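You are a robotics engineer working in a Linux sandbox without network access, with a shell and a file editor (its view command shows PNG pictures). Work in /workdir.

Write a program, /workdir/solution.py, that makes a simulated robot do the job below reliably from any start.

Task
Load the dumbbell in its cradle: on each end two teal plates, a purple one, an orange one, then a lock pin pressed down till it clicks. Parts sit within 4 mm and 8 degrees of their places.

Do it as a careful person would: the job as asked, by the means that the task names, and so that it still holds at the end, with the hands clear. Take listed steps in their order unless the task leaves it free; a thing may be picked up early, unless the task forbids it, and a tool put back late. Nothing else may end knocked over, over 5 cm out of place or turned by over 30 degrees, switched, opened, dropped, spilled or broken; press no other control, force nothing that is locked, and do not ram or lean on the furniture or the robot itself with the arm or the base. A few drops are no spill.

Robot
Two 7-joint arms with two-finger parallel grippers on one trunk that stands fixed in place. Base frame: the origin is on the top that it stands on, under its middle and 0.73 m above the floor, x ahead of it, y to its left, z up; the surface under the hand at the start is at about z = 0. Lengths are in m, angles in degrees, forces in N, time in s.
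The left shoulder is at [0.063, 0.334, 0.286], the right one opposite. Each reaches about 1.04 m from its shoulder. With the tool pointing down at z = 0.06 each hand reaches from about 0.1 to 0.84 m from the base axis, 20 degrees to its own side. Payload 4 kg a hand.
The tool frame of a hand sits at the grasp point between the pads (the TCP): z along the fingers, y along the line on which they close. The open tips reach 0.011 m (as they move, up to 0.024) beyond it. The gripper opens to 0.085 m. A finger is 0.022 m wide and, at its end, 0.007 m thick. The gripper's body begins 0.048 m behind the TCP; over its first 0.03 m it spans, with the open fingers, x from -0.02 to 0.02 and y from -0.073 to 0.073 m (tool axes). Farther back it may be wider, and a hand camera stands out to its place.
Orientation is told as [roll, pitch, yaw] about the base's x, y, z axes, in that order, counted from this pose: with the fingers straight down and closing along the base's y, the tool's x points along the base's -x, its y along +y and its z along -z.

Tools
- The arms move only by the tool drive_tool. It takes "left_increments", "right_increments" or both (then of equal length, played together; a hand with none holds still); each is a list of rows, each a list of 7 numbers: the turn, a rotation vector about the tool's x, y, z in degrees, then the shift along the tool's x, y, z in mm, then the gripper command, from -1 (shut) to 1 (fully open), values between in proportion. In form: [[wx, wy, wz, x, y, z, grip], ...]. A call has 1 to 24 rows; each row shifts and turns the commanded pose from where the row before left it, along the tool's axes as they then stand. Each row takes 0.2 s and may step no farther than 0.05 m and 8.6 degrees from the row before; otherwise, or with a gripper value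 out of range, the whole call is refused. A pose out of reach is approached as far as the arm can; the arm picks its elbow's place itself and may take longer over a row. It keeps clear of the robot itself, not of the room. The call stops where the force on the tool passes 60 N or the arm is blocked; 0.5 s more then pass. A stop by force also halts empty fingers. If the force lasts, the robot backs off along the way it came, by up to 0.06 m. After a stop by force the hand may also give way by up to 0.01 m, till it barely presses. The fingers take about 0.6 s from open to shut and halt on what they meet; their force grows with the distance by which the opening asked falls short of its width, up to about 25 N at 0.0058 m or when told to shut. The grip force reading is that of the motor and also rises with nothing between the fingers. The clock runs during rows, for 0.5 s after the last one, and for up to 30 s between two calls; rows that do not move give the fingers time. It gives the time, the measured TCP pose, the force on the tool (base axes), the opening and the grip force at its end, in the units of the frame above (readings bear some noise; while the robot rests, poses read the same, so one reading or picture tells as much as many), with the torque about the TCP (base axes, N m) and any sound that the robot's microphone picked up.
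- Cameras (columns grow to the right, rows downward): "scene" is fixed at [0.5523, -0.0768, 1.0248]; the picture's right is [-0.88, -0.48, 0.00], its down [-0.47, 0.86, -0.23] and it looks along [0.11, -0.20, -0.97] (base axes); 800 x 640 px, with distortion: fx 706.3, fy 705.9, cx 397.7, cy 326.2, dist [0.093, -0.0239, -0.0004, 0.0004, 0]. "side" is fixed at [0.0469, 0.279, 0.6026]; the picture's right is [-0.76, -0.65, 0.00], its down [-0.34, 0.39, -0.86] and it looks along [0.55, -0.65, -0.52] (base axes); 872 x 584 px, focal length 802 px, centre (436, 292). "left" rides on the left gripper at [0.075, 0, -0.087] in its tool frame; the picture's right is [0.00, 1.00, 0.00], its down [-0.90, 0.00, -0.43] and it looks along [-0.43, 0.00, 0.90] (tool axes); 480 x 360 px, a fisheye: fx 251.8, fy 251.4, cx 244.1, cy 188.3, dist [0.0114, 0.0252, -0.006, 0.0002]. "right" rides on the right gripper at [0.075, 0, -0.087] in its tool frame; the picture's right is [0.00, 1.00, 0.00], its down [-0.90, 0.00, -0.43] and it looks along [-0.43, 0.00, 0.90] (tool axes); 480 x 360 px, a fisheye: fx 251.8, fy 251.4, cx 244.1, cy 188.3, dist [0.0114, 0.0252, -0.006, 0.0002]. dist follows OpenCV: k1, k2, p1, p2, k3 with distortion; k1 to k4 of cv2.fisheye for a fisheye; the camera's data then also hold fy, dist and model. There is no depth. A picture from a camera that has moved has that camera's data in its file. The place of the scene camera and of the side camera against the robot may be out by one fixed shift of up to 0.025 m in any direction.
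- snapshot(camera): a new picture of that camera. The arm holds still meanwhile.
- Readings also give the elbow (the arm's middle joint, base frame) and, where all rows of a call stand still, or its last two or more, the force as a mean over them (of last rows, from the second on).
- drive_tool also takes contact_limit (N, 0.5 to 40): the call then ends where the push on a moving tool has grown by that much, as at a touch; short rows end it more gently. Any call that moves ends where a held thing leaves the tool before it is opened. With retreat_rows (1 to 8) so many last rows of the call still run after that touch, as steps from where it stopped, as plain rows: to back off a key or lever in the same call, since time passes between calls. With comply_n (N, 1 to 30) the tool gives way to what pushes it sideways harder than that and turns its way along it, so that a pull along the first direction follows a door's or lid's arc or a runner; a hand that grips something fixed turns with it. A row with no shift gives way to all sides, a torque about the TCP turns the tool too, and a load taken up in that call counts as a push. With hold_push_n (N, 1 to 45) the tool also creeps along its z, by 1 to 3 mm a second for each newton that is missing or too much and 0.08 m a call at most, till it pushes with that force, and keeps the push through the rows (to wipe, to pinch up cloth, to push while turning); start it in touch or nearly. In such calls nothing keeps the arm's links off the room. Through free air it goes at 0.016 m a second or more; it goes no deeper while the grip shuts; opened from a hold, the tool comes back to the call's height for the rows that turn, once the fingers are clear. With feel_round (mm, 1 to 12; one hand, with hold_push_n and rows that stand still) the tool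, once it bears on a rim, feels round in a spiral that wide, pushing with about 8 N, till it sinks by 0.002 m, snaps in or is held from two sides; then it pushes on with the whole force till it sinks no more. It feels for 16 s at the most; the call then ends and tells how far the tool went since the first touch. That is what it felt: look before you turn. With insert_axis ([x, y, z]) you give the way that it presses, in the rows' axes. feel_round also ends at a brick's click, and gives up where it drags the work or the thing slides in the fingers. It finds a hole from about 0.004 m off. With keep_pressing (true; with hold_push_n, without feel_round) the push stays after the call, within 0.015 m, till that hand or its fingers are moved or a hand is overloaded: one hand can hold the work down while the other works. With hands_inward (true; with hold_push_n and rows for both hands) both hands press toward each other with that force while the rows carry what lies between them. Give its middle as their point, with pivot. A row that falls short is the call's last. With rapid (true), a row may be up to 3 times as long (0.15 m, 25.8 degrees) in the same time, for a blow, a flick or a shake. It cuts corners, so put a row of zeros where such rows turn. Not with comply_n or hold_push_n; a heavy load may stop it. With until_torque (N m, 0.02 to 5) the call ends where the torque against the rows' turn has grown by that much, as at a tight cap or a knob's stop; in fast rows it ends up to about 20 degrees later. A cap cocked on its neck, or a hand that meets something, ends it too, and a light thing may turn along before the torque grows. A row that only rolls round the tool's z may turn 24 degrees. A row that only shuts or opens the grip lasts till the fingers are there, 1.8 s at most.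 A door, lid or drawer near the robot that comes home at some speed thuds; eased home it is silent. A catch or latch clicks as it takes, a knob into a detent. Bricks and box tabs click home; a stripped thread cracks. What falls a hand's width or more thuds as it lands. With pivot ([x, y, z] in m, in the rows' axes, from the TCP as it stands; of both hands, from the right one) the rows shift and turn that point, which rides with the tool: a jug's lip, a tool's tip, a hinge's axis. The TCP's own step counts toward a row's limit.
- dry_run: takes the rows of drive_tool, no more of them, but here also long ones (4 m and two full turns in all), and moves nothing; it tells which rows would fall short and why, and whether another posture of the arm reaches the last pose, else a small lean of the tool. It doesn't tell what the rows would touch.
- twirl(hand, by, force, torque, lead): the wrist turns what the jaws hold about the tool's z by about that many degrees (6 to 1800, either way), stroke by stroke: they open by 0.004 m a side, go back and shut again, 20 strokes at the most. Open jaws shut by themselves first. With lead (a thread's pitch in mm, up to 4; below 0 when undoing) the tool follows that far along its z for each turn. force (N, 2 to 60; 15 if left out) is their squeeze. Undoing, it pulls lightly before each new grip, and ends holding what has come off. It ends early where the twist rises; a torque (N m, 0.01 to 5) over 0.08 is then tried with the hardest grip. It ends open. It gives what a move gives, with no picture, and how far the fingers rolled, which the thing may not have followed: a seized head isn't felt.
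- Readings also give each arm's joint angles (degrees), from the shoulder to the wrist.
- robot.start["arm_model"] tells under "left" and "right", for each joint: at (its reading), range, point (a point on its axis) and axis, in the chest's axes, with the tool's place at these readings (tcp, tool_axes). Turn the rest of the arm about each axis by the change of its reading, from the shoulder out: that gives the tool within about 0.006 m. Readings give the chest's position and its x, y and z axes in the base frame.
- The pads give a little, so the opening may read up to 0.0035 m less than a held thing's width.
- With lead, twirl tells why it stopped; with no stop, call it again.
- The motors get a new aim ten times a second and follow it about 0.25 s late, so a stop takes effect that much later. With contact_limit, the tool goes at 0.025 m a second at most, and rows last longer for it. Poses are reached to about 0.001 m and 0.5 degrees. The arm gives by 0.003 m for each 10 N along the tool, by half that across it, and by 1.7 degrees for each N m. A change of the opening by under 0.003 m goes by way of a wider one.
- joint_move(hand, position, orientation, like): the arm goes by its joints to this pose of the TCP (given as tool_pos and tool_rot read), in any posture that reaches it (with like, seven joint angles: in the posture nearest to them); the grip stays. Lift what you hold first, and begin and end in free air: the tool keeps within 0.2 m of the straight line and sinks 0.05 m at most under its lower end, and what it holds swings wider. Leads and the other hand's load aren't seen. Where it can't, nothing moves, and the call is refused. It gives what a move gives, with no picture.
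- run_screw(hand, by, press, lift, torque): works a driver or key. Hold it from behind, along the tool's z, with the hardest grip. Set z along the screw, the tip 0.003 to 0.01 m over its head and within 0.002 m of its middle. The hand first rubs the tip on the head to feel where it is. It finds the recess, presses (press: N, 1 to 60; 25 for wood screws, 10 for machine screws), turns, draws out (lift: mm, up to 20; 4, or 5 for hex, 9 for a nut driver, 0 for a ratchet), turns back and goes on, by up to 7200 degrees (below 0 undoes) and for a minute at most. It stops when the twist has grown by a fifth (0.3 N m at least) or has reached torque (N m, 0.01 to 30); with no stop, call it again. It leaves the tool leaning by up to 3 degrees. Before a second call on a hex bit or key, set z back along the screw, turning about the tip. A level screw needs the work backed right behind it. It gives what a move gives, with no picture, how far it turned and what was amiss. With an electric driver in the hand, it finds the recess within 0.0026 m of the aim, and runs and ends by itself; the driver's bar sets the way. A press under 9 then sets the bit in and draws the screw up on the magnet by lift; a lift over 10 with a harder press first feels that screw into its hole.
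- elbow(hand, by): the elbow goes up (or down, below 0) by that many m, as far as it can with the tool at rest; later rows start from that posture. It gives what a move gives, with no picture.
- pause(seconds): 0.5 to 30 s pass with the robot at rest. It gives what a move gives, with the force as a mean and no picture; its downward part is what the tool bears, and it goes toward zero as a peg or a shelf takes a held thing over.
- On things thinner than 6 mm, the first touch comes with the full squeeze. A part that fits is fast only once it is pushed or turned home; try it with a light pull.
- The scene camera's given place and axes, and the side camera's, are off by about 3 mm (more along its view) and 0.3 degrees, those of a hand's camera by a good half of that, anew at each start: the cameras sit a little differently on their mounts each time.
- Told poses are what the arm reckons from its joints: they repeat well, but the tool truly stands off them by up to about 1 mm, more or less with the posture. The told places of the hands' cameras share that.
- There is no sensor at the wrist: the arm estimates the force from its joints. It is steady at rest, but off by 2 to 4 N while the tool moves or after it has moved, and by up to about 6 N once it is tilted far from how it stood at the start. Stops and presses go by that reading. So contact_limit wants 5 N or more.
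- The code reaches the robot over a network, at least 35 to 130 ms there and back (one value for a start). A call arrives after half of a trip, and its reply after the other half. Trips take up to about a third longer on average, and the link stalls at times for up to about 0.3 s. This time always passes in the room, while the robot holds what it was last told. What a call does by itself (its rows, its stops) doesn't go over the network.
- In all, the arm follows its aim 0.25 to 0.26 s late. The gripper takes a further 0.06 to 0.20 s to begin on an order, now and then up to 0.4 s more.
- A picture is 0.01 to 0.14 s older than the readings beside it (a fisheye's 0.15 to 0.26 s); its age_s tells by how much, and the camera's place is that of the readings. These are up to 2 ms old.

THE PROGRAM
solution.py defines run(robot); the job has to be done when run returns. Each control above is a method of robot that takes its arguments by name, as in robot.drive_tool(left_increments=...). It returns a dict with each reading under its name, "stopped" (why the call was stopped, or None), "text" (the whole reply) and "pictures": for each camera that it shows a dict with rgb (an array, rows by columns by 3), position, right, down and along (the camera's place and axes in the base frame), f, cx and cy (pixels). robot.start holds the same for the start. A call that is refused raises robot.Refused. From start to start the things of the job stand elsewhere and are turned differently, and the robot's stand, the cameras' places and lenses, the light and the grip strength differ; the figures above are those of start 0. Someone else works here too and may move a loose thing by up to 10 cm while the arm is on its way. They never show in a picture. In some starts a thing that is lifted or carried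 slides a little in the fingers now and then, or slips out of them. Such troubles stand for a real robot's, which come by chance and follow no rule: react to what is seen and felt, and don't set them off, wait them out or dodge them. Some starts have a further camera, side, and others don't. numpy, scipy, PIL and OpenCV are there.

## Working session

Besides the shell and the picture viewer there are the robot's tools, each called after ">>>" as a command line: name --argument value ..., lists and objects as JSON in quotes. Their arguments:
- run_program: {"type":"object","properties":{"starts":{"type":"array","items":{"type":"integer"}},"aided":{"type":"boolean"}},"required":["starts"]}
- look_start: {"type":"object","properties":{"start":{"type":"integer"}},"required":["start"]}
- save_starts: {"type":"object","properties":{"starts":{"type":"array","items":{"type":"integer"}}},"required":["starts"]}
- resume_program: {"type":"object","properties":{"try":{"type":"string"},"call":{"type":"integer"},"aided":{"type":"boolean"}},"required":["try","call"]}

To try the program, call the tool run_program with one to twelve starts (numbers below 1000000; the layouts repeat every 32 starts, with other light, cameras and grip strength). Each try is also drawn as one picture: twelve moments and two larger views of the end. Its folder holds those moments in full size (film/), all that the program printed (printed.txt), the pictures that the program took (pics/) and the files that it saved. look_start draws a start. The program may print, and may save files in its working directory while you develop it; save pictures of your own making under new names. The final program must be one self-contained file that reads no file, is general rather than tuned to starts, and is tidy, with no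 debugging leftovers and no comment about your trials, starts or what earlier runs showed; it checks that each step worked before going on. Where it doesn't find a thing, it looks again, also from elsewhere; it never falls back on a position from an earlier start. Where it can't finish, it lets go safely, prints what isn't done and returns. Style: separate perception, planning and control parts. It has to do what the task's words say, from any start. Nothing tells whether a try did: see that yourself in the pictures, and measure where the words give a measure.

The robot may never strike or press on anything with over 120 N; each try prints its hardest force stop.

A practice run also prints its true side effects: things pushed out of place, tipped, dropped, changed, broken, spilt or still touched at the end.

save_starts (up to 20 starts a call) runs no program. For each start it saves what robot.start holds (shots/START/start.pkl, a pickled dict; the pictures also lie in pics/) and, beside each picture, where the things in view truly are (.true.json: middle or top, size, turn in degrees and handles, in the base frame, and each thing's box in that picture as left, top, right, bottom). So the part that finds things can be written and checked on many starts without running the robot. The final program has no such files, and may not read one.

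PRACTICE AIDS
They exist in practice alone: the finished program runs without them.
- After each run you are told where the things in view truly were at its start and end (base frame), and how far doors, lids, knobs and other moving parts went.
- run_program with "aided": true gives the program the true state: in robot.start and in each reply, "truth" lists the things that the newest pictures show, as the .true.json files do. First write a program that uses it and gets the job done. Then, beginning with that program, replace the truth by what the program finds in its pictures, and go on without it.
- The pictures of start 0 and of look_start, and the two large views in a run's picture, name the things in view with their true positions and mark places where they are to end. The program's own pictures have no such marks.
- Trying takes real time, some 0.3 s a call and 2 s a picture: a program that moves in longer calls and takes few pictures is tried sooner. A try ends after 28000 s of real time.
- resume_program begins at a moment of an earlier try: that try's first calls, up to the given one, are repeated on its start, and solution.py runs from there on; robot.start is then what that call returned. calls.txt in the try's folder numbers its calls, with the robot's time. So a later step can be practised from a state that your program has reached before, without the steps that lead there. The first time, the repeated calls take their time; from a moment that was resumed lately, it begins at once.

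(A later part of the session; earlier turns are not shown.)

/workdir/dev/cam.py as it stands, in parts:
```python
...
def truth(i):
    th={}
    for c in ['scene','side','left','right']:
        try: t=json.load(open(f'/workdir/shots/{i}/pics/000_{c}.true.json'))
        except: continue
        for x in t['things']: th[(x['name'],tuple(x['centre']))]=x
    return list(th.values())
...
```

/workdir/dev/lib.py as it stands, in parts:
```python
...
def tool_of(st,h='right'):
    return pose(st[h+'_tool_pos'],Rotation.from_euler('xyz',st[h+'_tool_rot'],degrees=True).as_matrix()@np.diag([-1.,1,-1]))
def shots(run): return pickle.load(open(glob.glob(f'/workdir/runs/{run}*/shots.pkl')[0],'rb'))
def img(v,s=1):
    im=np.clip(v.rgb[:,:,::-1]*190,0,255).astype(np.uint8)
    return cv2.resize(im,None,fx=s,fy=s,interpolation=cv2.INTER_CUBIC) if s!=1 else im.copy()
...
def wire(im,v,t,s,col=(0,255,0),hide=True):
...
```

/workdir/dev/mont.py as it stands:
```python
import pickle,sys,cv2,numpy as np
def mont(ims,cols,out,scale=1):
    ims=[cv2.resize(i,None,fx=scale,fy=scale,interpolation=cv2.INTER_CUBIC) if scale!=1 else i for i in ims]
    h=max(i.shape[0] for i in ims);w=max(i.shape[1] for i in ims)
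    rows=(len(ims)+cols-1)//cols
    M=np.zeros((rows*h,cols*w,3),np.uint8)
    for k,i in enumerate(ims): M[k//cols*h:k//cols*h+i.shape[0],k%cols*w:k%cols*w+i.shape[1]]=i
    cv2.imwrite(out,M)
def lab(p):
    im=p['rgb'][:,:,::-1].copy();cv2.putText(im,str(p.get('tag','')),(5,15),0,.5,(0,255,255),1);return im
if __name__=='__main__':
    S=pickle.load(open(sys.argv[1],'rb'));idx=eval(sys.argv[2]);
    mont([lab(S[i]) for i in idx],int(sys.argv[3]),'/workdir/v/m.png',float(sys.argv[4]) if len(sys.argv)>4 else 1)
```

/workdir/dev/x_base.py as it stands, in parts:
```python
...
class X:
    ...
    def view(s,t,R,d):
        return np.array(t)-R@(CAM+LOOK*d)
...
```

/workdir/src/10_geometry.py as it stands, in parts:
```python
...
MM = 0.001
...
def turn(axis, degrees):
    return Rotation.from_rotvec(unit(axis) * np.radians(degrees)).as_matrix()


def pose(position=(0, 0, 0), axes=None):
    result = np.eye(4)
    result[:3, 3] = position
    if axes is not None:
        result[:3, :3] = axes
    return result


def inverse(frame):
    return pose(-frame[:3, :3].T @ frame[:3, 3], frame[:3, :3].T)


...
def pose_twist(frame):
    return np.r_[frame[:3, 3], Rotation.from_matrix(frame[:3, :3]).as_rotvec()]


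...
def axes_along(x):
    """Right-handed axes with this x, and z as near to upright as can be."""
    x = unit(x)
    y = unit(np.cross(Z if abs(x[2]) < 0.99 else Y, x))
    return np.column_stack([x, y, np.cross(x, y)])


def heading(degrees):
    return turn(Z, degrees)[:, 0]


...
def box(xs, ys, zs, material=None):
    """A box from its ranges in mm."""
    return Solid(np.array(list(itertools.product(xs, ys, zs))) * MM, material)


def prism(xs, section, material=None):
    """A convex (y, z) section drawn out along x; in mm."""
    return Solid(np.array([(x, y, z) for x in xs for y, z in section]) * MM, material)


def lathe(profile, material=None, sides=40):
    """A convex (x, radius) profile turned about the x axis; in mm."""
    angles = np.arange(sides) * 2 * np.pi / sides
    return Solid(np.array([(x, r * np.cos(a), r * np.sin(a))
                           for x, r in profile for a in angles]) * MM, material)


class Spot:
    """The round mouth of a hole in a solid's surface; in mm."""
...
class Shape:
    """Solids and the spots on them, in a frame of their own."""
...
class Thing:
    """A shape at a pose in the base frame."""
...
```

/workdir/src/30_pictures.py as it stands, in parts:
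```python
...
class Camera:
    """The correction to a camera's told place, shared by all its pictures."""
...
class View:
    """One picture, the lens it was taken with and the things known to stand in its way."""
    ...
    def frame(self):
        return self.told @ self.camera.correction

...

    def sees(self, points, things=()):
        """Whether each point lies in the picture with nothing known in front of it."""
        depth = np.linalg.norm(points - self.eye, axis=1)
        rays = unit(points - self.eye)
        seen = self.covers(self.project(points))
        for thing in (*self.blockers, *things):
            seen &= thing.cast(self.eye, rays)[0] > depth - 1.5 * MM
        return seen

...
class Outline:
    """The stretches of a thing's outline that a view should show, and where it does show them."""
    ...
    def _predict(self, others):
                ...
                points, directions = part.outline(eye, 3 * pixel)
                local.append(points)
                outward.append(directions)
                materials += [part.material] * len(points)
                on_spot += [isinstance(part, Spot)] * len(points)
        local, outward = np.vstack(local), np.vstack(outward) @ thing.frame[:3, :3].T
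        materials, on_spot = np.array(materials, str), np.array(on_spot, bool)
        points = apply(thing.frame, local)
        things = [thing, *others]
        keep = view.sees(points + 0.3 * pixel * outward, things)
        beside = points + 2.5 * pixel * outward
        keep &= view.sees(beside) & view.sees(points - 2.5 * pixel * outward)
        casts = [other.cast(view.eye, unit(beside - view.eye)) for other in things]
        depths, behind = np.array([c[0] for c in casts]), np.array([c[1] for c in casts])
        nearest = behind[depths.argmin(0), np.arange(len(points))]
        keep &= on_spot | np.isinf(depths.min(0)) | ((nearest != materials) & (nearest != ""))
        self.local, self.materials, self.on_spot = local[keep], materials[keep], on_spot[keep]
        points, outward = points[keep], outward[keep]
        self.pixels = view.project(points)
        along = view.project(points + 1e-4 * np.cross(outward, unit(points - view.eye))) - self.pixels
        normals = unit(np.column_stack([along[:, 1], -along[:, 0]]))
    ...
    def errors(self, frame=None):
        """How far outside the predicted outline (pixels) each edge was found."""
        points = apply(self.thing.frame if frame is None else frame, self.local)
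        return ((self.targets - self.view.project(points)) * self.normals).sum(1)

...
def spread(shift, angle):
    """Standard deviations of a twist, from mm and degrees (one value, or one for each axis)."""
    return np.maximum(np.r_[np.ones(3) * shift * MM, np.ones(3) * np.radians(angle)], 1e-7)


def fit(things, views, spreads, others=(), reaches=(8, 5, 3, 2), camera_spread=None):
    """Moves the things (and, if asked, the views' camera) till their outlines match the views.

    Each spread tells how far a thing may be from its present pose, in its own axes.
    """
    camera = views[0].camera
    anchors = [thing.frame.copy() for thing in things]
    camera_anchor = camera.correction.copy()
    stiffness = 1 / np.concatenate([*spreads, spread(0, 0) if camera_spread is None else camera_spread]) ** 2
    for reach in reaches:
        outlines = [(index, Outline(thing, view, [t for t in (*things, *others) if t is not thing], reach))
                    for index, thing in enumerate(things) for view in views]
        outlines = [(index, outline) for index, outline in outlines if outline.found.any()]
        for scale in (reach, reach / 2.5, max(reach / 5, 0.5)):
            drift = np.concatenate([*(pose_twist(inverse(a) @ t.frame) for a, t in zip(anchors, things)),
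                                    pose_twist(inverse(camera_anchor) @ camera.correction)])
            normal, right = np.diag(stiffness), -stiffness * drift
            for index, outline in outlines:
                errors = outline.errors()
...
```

View /workdir/v/m.png

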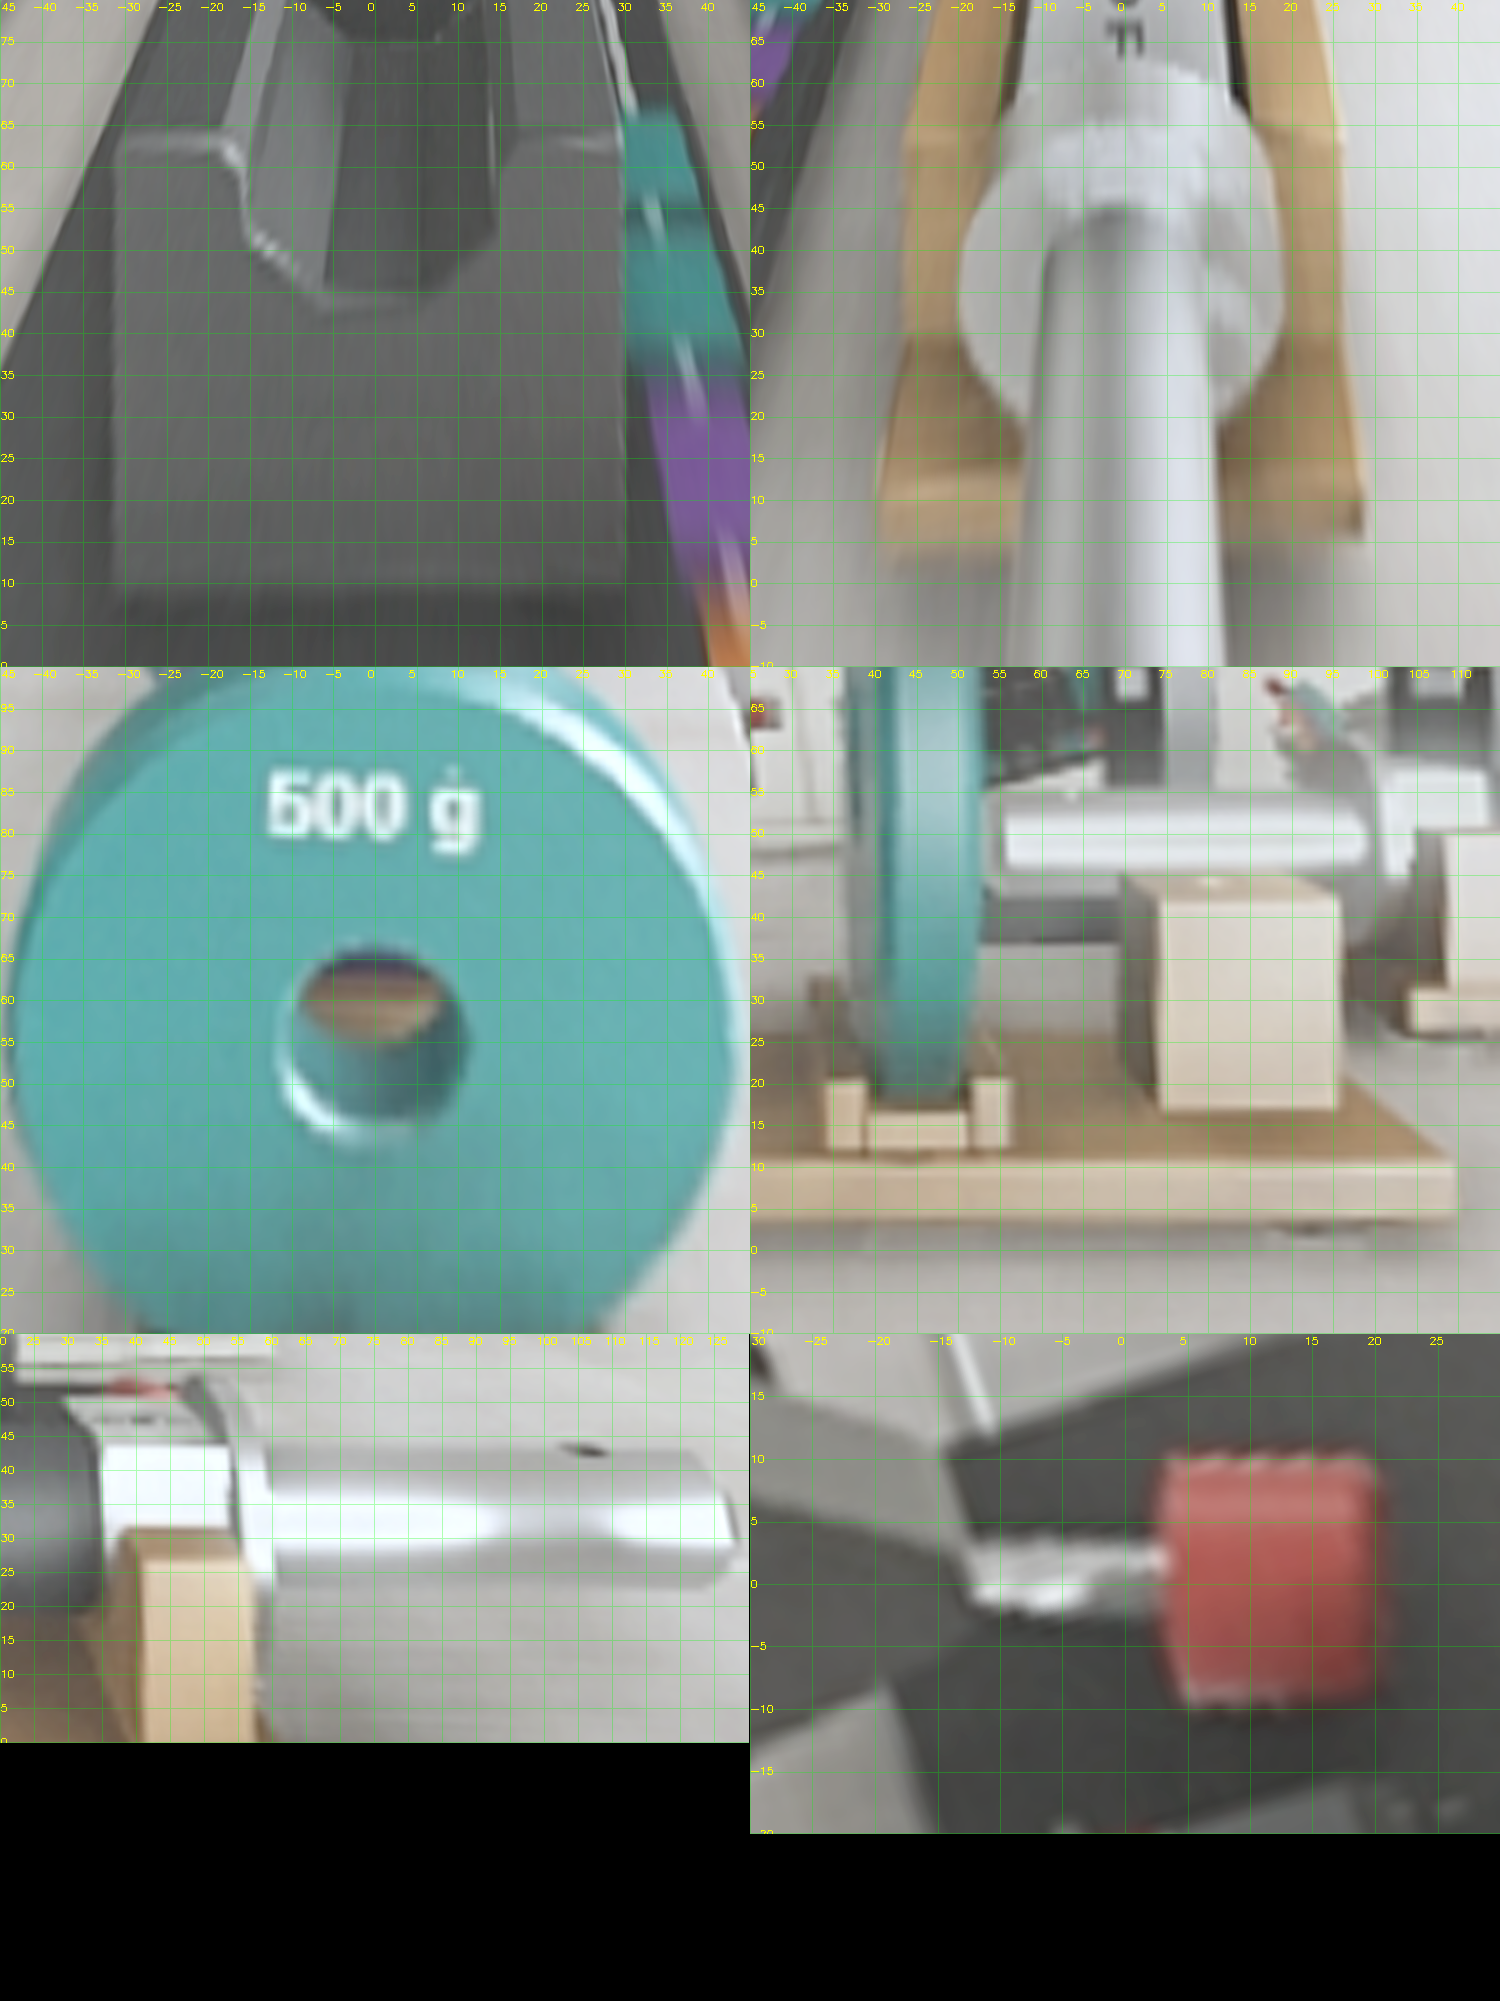

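```bash
cd /workdir; cat > src/20_shapes.py <<'E'
# ======================================================================================
# The shapes of the kit and of the gripper (sizes in mm, named lengths in m)
# ======================================================================================
PIXEL_ORIGIN = 0.0

LOADING_ORDER = ("teal", "teal", "purple", "orange")
PLATE_RADIUS = {"teal": 44 * MM, "purple": 34.5 * MM, "orange": 27.5 * MM}
PLATE_THICKNESS = {"teal": 12 * MM, "purple": 10 * MM, "orange": 8 * MM}
SEAT_HEIGHT = 57 * MM                           # the bar's axis over the bench, in the cradle
COLLAR_FACE, PIN_HOLE, BAR_END = 54.5 * MM, 106.5 * MM, 123 * MM      # from the bar's middle
SLEEVE_RADIUS = 10 * MM
PIN_HEAD, PIN_SHAFT, PIN_RADIUS = 17 * MM, 25 * MM, 9 * MM
RACK_FLOOR = 10 * MM
RACK_SLOTS = (-90, -45, 0, 45)
RACK_HOLE = np.array([90, 0, 38]) * MM


def mirrored(values, side):
    return [side * value for value in values]


def plate_shape(colour):
    radius, half, bevel = PLATE_RADIUS[colour] / MM, PLATE_THICKNESS[colour] / MM / 2, 1.5
    return Shape([lathe([(-half, radius - bevel), (bevel - half, radius),
                         (half - bevel, radius), (half, radius - bevel)], colour)])


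def bar_shape():
    """x runs along the bar; z points out of the faces marked TOP."""
    key = [(-14, 14), (14, 14), (14, -6), (6, -14), (-6, -14), (-14, -6)]
    solids, spots = [lathe([(-32, 13), (32, 13)], "black", 24)], []
    for side in (-1, 1):
        solids += [prism(mirrored((32, 50), side), key, "steel"),
                   lathe([(side * 50, 20), (side * COLLAR_FACE / MM, 20)], "steel", 32),
                   lathe([(side * 54, 10), (side * 121, 10), (side * 123, 8)], "steel", 24)]
        spots += [Spot((side * PIN_HOLE / MM, 0, up * 9.8), up * Z, 2.9, "hole") for up in (-1, 1)]
    return Shape(solids, spots)


def pin_shape():
    """The origin is the middle of the head; x points to the tip."""
    half, tip = PIN_HEAD / MM / 2, (PIN_HEAD / 2 + PIN_SHAFT) / MM
    return Shape([lathe([(-half, 7.8), (1.2 - half, 9), (half, 9)], "red", 24),
                  lathe([(half, 2.5), (tip - 2.5, 2.5), (tip, 1.2)], "steel", 12)])


def notched_post(xs, half_width, floor, seat, top, material):
    """Two cheeks and a sill round the notch that takes one of the bar's blocks."""
    solids = [box(xs, (-half_width, half_width), (floor, seat - 14), material)]
    for side in (-1, 1):
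        cheek = [(6.5, seat - 14), (15.5, seat - 5), (half_width, seat - 5), (half_width, seat - 14)]
        horn = [(15.5, seat - 5), (15.5, top - 3), (18, top), (half_width, top), (half_width, seat - 5)]
        solids += [prism(xs, [(side * y, z) for y, z in part], material) for part in (cheek, horn)]
    return solids


def cradle_shape():
    solids = [box((-99, 99), (-54, 54), (0, 12), "black")]
    for side in (-1, 1):
        solids.append(box(mirrored((99, 121), side), (-11.5, 11.5), (0, 4), "black"))
        solids += notched_post(mirrored((34, 48), side), 30, 12, SEAT_HEIGHT / MM, 62, "black")
    return Shape(solids)


def rest_shape():
    solids = [box((-55, 55), (-30, 30), (3, 10), "wood")]
    for side in (-1, 1):
        solids += notched_post(mirrored((34, 48), side), 29, 10, 32, 37, "wood")
    return Shape(solids)


def rack_shape():
    """x points to the block that holds a pin."""
    solids = [box((-110, 110), (-30, 30), (3, 10), "wood"), box((78, 102), (-12, 12), (10, 38), "wood")]
    for slot in RACK_SLOTS:
        solids += [box((slot + side * 6.5, slot + side * 11), (-27, 27), (10, 19), "wood") for side in (-1, 1)]
    return Shape(solids, [Spot(RACK_HOLE / MM, Z, 3.2, "hole")])


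SHAPES = {"bar": bar_shape(), "pin": pin_shape(), "cradle": cradle_shape(), "rest": rest_shape(),
          "rack": rack_shape(), **{colour: plate_shape(colour) for colour in PLATE_RADIUS}}


def make(kind, frame):
    return Thing(kind, SHAPES[kind], frame)


def finger_reach(gap):
    """How far the finger tips stand beyond the TCP at this opening."""
    return np.sqrt(0.0575 ** 2 - (gap / 2 - 0.0055) ** 2) - 0.033


@functools.lru_cache(maxsize=None)
def gripper_shape(gap_mm):
    """The fingers, their links and the gripper's body in the tool frame."""
    h, tip = gap_mm / 2, finger_reach(gap_mm * MM) / MM
    crank = (62 - 5 * (1 - gap_mm / 85) ** 2, -89.5 + 24 * (1 - gap_mm / 85))

    def link(width, side, *joints):
        angles = np.arange(8) * np.pi / 4
        return prism((-width, width), [(side * (y + 6.5 * np.cos(a)), z + 6.5 * np.sin(a))
                                       for y, z in joints for a in angles])

    solids = []
    for side in (-1, 1):
        solids += [box((-11, 11), mirrored((h, h + 7.5), side), (tip - 38, tip), "black"),
                   prism((-7.5, 7.5), [(side * (h + y), tip + z) for y, z in
                                       ((7, -1), (13, -4), (14.5, -40), (7, -40))]),
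                   link(13.5, side, (h + 7.7, tip - 44.5), (h + 25.7, tip - 51)),
                   link(19.5, side, (h + 7.7, tip - 51), (13.2, -77.5)),
                   link(13.5, side, (h + 25.7, tip - 51), crank)]
    solids += [box((-19, 19), (-43, 43), (-140, -64)), box((-30, 30), (-38, 38), (-145, -72))]
    return Shape(solids)
E
python3 - <<'E'
import re
s=open('/workdir/src/30_pictures.py').read()
s=s.replace('''        for thing in (*self.blockers, *things):
            seen &= thing''','''        for thing in things:
            seen &= thing''')
s=s.replace('''    def sees(self, points, things=()):
        """Whether each point lies in the picture with nothing known in front of it."""''','''    def sees(self, points, things):
        """Whether each point lies in the picture with none of the things in front of it."""''')
s=s.replace('''        things = [thing, *others]
        keep = view.sees(points + 0.3 * pixel * outward, things)
        beside = points + 2.5 * pixel * outward
        keep &= view.sees(beside) & view.sees(points - 2.5 * pixel * outward)
''','''        others = [other for other in (*others, *view.blockers) if other is not thing]
        things = [thing, *others]
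        beside = points + 2.5 * pixel * outward
        keep = view.sees(points + 0.3 * pixel * outward, [thing])
        keep &= view.sees(beside, others) & view.sees(points - 1.5 * pixel * outward, others)
''')
s=s.replace('''Outline(thing, view, [t for t in (*things, *others) if t is not thing], reach))''','''Outline(thing, view, (*things, *others), reach))''')
open('/workdir/src/30_pictures.py','w').write(s)
E
cat > dev/t_cal.py <<'E'
exec(open('/workdir/dev/lib.py').read())
S=shots('005_start0')[:21]
cam=Camera()
V=[View(p,cam,[Thing('gripper',gripper_shape(85),tool_of(p['state']))]) for p in S]
T=[]
for t in truth(0):
    if 'weight' in t['name']:
        T.append(make({'l':'teal','m':'purple','s':'orange'}[t['name'][0]],pose(t['centre'],turn(Z,t['yaw']+90))))
T+=[make('cradle',pose([.54,-.415,0])),make('bar',pose([.557,-.305,.032],turn(Z,-2))),make('rest',pose([.557,-.305,0],turn(Z,-2))),make('rack',pose([.362,-.224,0],turn(Z,2))),make('rack',pose([.735,-.21,0],turn(Z,176)))]
for c,y in (([.47,-.407,.021],-102),([.621,-.384,.021],-18)):
    d=heading(y+90);T.append(make('pin',pose(np.array(c)-.0125*d,axes_along(d))))
F0=[t.frame.copy() for t in T]
import time;t0=time.time()
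fit(T,V,[spread(5,3)]*len(T),camera_spread=spread(2,.2))
print(time.time()-t0,(pose_twist(cam.correction)*[1e3,1e3,1e3,57.3,57.3,57.3]).round(2))
for t,f in zip(T,F0):
    O=[Outline(t,v,T,2) for v in V]
    e=np.concatenate([o.errors()[o.found] for o in O]);m=np.concatenate([o.materials[o.found] for o in O])
    print(t.kind,(t.position*1e3).round(1),(pose_twist(inverse(f)@t.frame)*[1e3,1e3,1e3,57.3,57.3,57.3]).round(1),len(e),sum(len(o.found) for o in O),[(str(k),float(np.median(e[m==k]).round(2)),float(np.median(abs(e[m==k])).round(2))) for k in set(m)])
pickle.dump((cam.correction,[(t.kind,t.frame) for t in T]),open('/workdir/v/cal0.pkl','wb'))
ims=[]
for i,(x,y) in ((3,(90,40)),(9,(110,0)),(17,(90,60)),(6,(150,100))):
    v=V[i];im=img(v,2.7)
    for t in T: wire(im,v,t,2.7)
    ims.append(im[int(y*2.7):int((y+220)*2.7),int(x*2.7):int((x+300)*2.7)])
mont(ims,2,'/workdir/v/m.png')
E
python3 dev/t_cal.py
```

```text
7.575475215911865 [ 2.17  0.26 -0.19 -0.07 -0.1   0.28]
teal [ 317.8 -225.4   55.2] [ 0.8 -0.4  1.2  0.   0.2  0. ] 493 548 [('teal', 0.05, 0.21)]
teal [ 407.9 -222.3   55.3] [ 0.9 -0.3  1.3  1.2 -0.6 -0.1] 680 933 [('teal', -0.01, 0.28)]
purple [ 362.8 -223.5   45.4] [ 0.8  0.4  1.4  0.3  0.3 -0. ] 350 433 [('purple', -0.07, 0.21)]
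orange [ 272.9 -226.7   37.8] [ 0.9  0.2  0.8  0.2 -0.2  0.3] 136 209 [('orange', -0.01, 0.15)]
teal [ 691.  -207.4   55.6] [ 1.  -0.4  1.6  0.5  0.1  0.6] 324 371 [('teal', -0.0, 0.18)]
teal [ 826.3 -216.4   55.2] [ 1.3 -0.3  1.2  0.2  0.6  0.4] 74 90 [('teal', -0.01, 0.15)]
purple [ 736.4 -210.1   45.8] [ 1.4 -0.   1.8  0.1 -0.3  0.4] 99 109 [('purple', -0.05, 0.18)]
orange [ 781.6 -213.4   38.3] [ 1.6 -0.3  1.3 -0.2  0.8  0.3] 54 76 [('orange', -0.04, 0.17)]
cradle [ 540.8 -415.2    1.1] [ 0.8 -0.2  1.1  0.1 -0.1 -0.1] 2985 3960 [('black', 0.15, 0.29)]
bar [ 557.4 -305.7   32.7] [ 0.4 -0.7  0.7 -0.8 -0.1  0.2] 3467 5097 [('hole', -0.15, 0.46), ('steel', -0.08, 0.33), ('black', 0.3, 0.32)]
rest [ 557.3 -305.6    0.9] [ 0.3 -0.6  0.9  0.3  0.1  0.3] 1864 2426 [('wood', -0.07, 0.32)]
rack [ 362.8 -223.6    0.6] [ 0.8  0.3  0.6 -0.   0.   0.1] 1362 1716 [('wood', -0.17, 0.29), ('hole', -0.04, 0.23)]
rack [ 736.5 -210.1    1.1] [-1.5  0.   1.1  0.2  0.1  0.3] 820 1026 [('wood', -0.06, 0.29), ('hole', -0.04, 0.25)]
pin [ 457.6 -404.7   21.6] [-0.1 -0.3  0.6 -0.  -1.   0.3] 477 571 [('steel', -0.13, 0.33), ('red', -0.11, 0.31)]
pin [ 617.4 -396.1   21.8] [-0.1 -0.3  0.8 -0.  -2.5  0.4] 693 746 [('steel', -0.13, 0.28), ('red', -0.17, 0.37)]
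```

View /workdir/v/m.png

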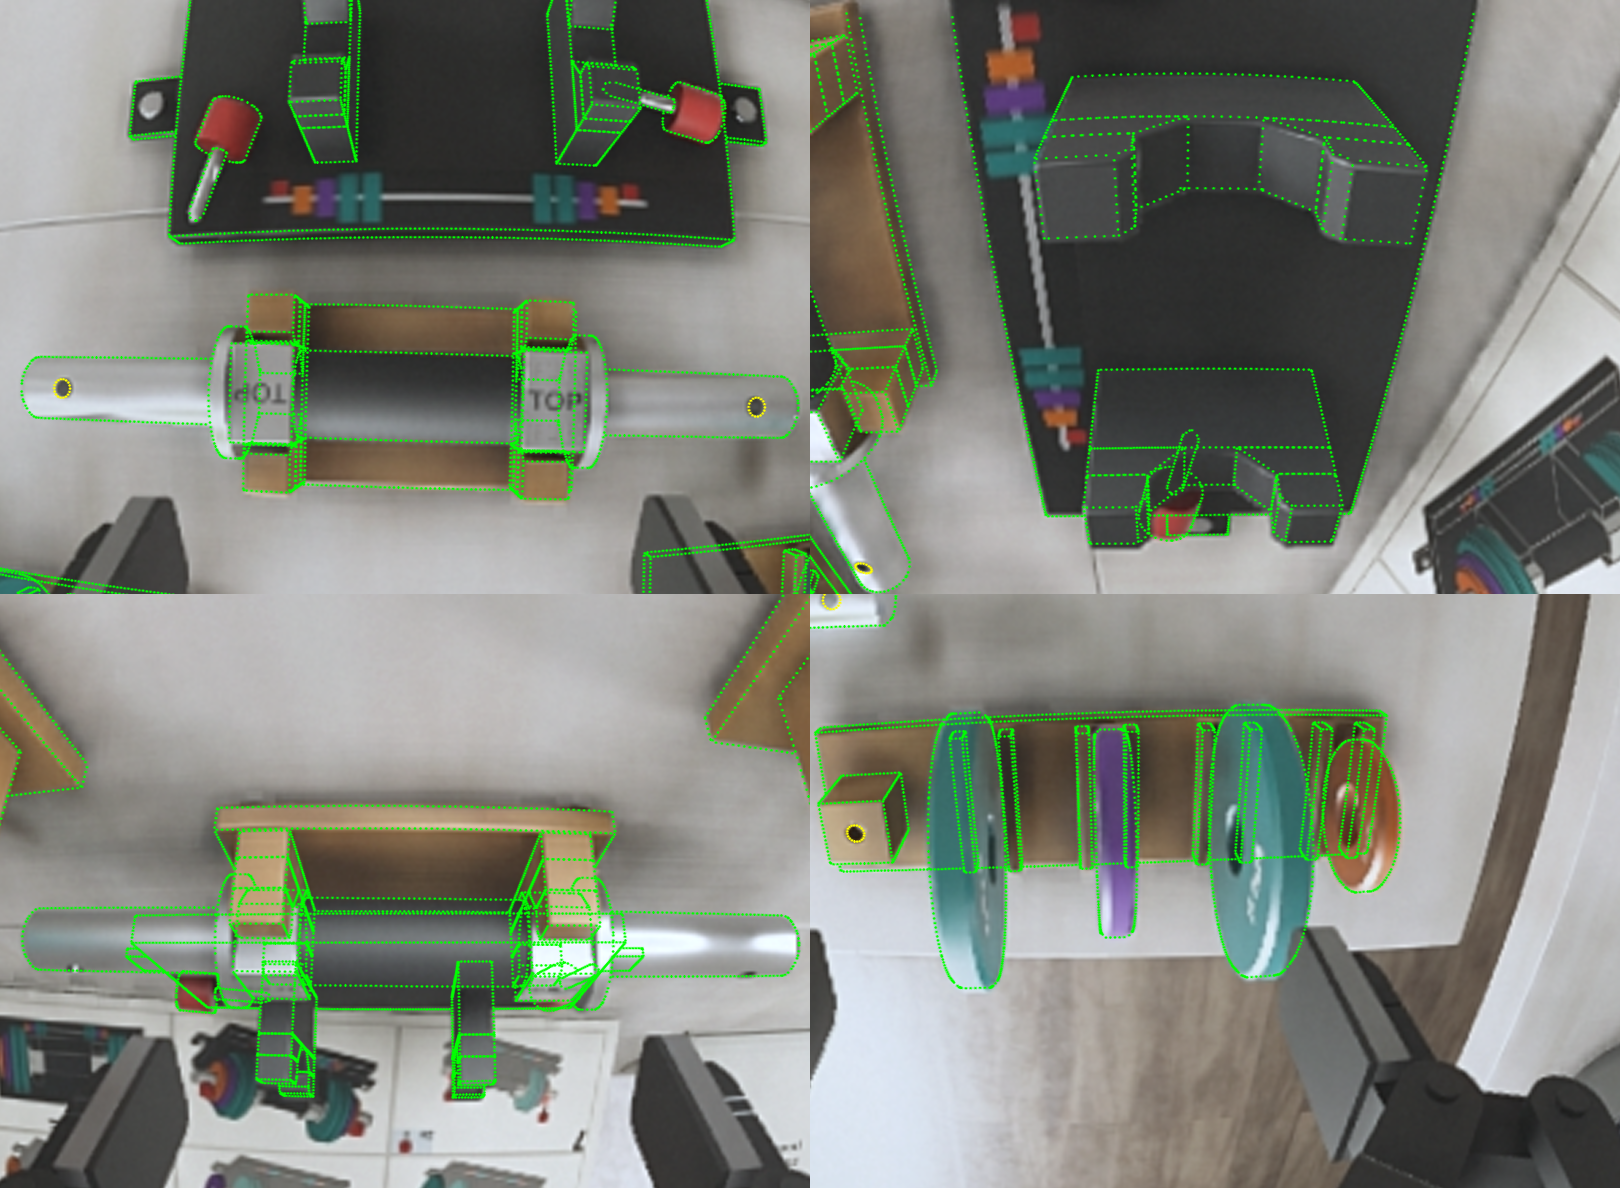

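```bash
cd /workdir; ls -la . src dev runs; wc -l src/* dev/*
```

```text
.:
total 72
drwxr-xr-x  9 agent agent  4096 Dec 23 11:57 .
drwxr-xr-x 22 root  root   4096 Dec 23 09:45 ..
drwxr-xr-x  2 agent agent  4096 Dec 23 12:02 dev
drwxr-xr-x  2 agent agent  4096 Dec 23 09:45 pics
drwxr-xr-x  6 agent agent  4096 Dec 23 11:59 runs
drwxr-xr-x 34 agent agent  4096 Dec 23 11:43 shots
-rw-r--r--  1 agent agent 32344 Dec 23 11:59 solution.py
drwxr-xr-x  2 agent agent  4096 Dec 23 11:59 src
drwxr-xr-x  3 agent agent  4096 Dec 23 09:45 start0
drwxr-xr-x  2 agent agent  4096 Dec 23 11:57 v

dev:
total 44
drwxr-xr-x 2 agent agent 4096 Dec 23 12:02 .
drwxr-xr-x 9 agent agent 4096 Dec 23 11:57 ..
-rw-r--r-- 1 agent agent  364 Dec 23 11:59 build.py
-rw-r--r-- 1 agent agent 1268 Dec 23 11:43 cam.py
-rw-r--r-- 1 agent agent 1031 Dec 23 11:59 e_views.py
-rw-r--r-- 1 agent agent 1537 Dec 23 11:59 hooks.py
-rw-r--r-- 1 agent agent 2106 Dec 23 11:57 lib.py
-rw-r--r-- 1 agent agent  760 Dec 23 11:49 mont.py
-rw-r--r-- 1 agent agent 1655 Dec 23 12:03 t_cal.py
-rw-r--r-- 1 agent agent  777 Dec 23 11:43 tools_a.py
-rw-r--r-- 1 agent agent 2358 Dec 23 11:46 x_base.py

runs:
total 24
drwxr-xr-x 6 agent agent 4096 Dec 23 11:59 .
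drwxr-xr-x 9 agent agent 4096 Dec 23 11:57 ..
drwxr-xr-x 4 agent agent 4096 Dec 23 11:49 003_start0
drwxr-xr-x 4 agent agent 4096 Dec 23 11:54 004_start0
drwxr-xr-x 4 agent agent 4096 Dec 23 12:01 005_start0
drwxr-xr-x 4 agent agent 4096 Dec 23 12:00 005_start7

src:
total 56
drwxr-xr-x 2 agent agent  4096 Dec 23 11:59 .
drwxr-xr-x 9 agent agent  4096 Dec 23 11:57 ..
-rw-r--r-- 1 agent agent   276 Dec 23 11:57 00_head.py
-rw-r--r-- 1 agent agent  9070 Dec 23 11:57 10_geometry.py
-rw-r--r-- 1 agent agent  5207 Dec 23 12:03 20_shapes.py
-rw-r--r-- 1 agent agent 12968 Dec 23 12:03 30_pictures.py
-rw-r--r-- 1 agent agent  2769 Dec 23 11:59 50_reach.py
-rw-r--r-- 1 agent agent  2906 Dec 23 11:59 60_arm.py
   10 src/00_head.py
  236 src/10_geometry.py
  113 src/20_shapes.py
  248 src/30_pictures.py
   57 src/50_reach.py
   77 src/60_arm.py
    8 dev/build.py
   29 dev/cam.py
   13 dev/e_views.py
   28 dev/hooks.py
   38 dev/lib.py
   13 dev/mont.py
   26 dev/t_cal.py
   14 dev/tools_a.py
   47 dev/x_base.py
  957 total
```

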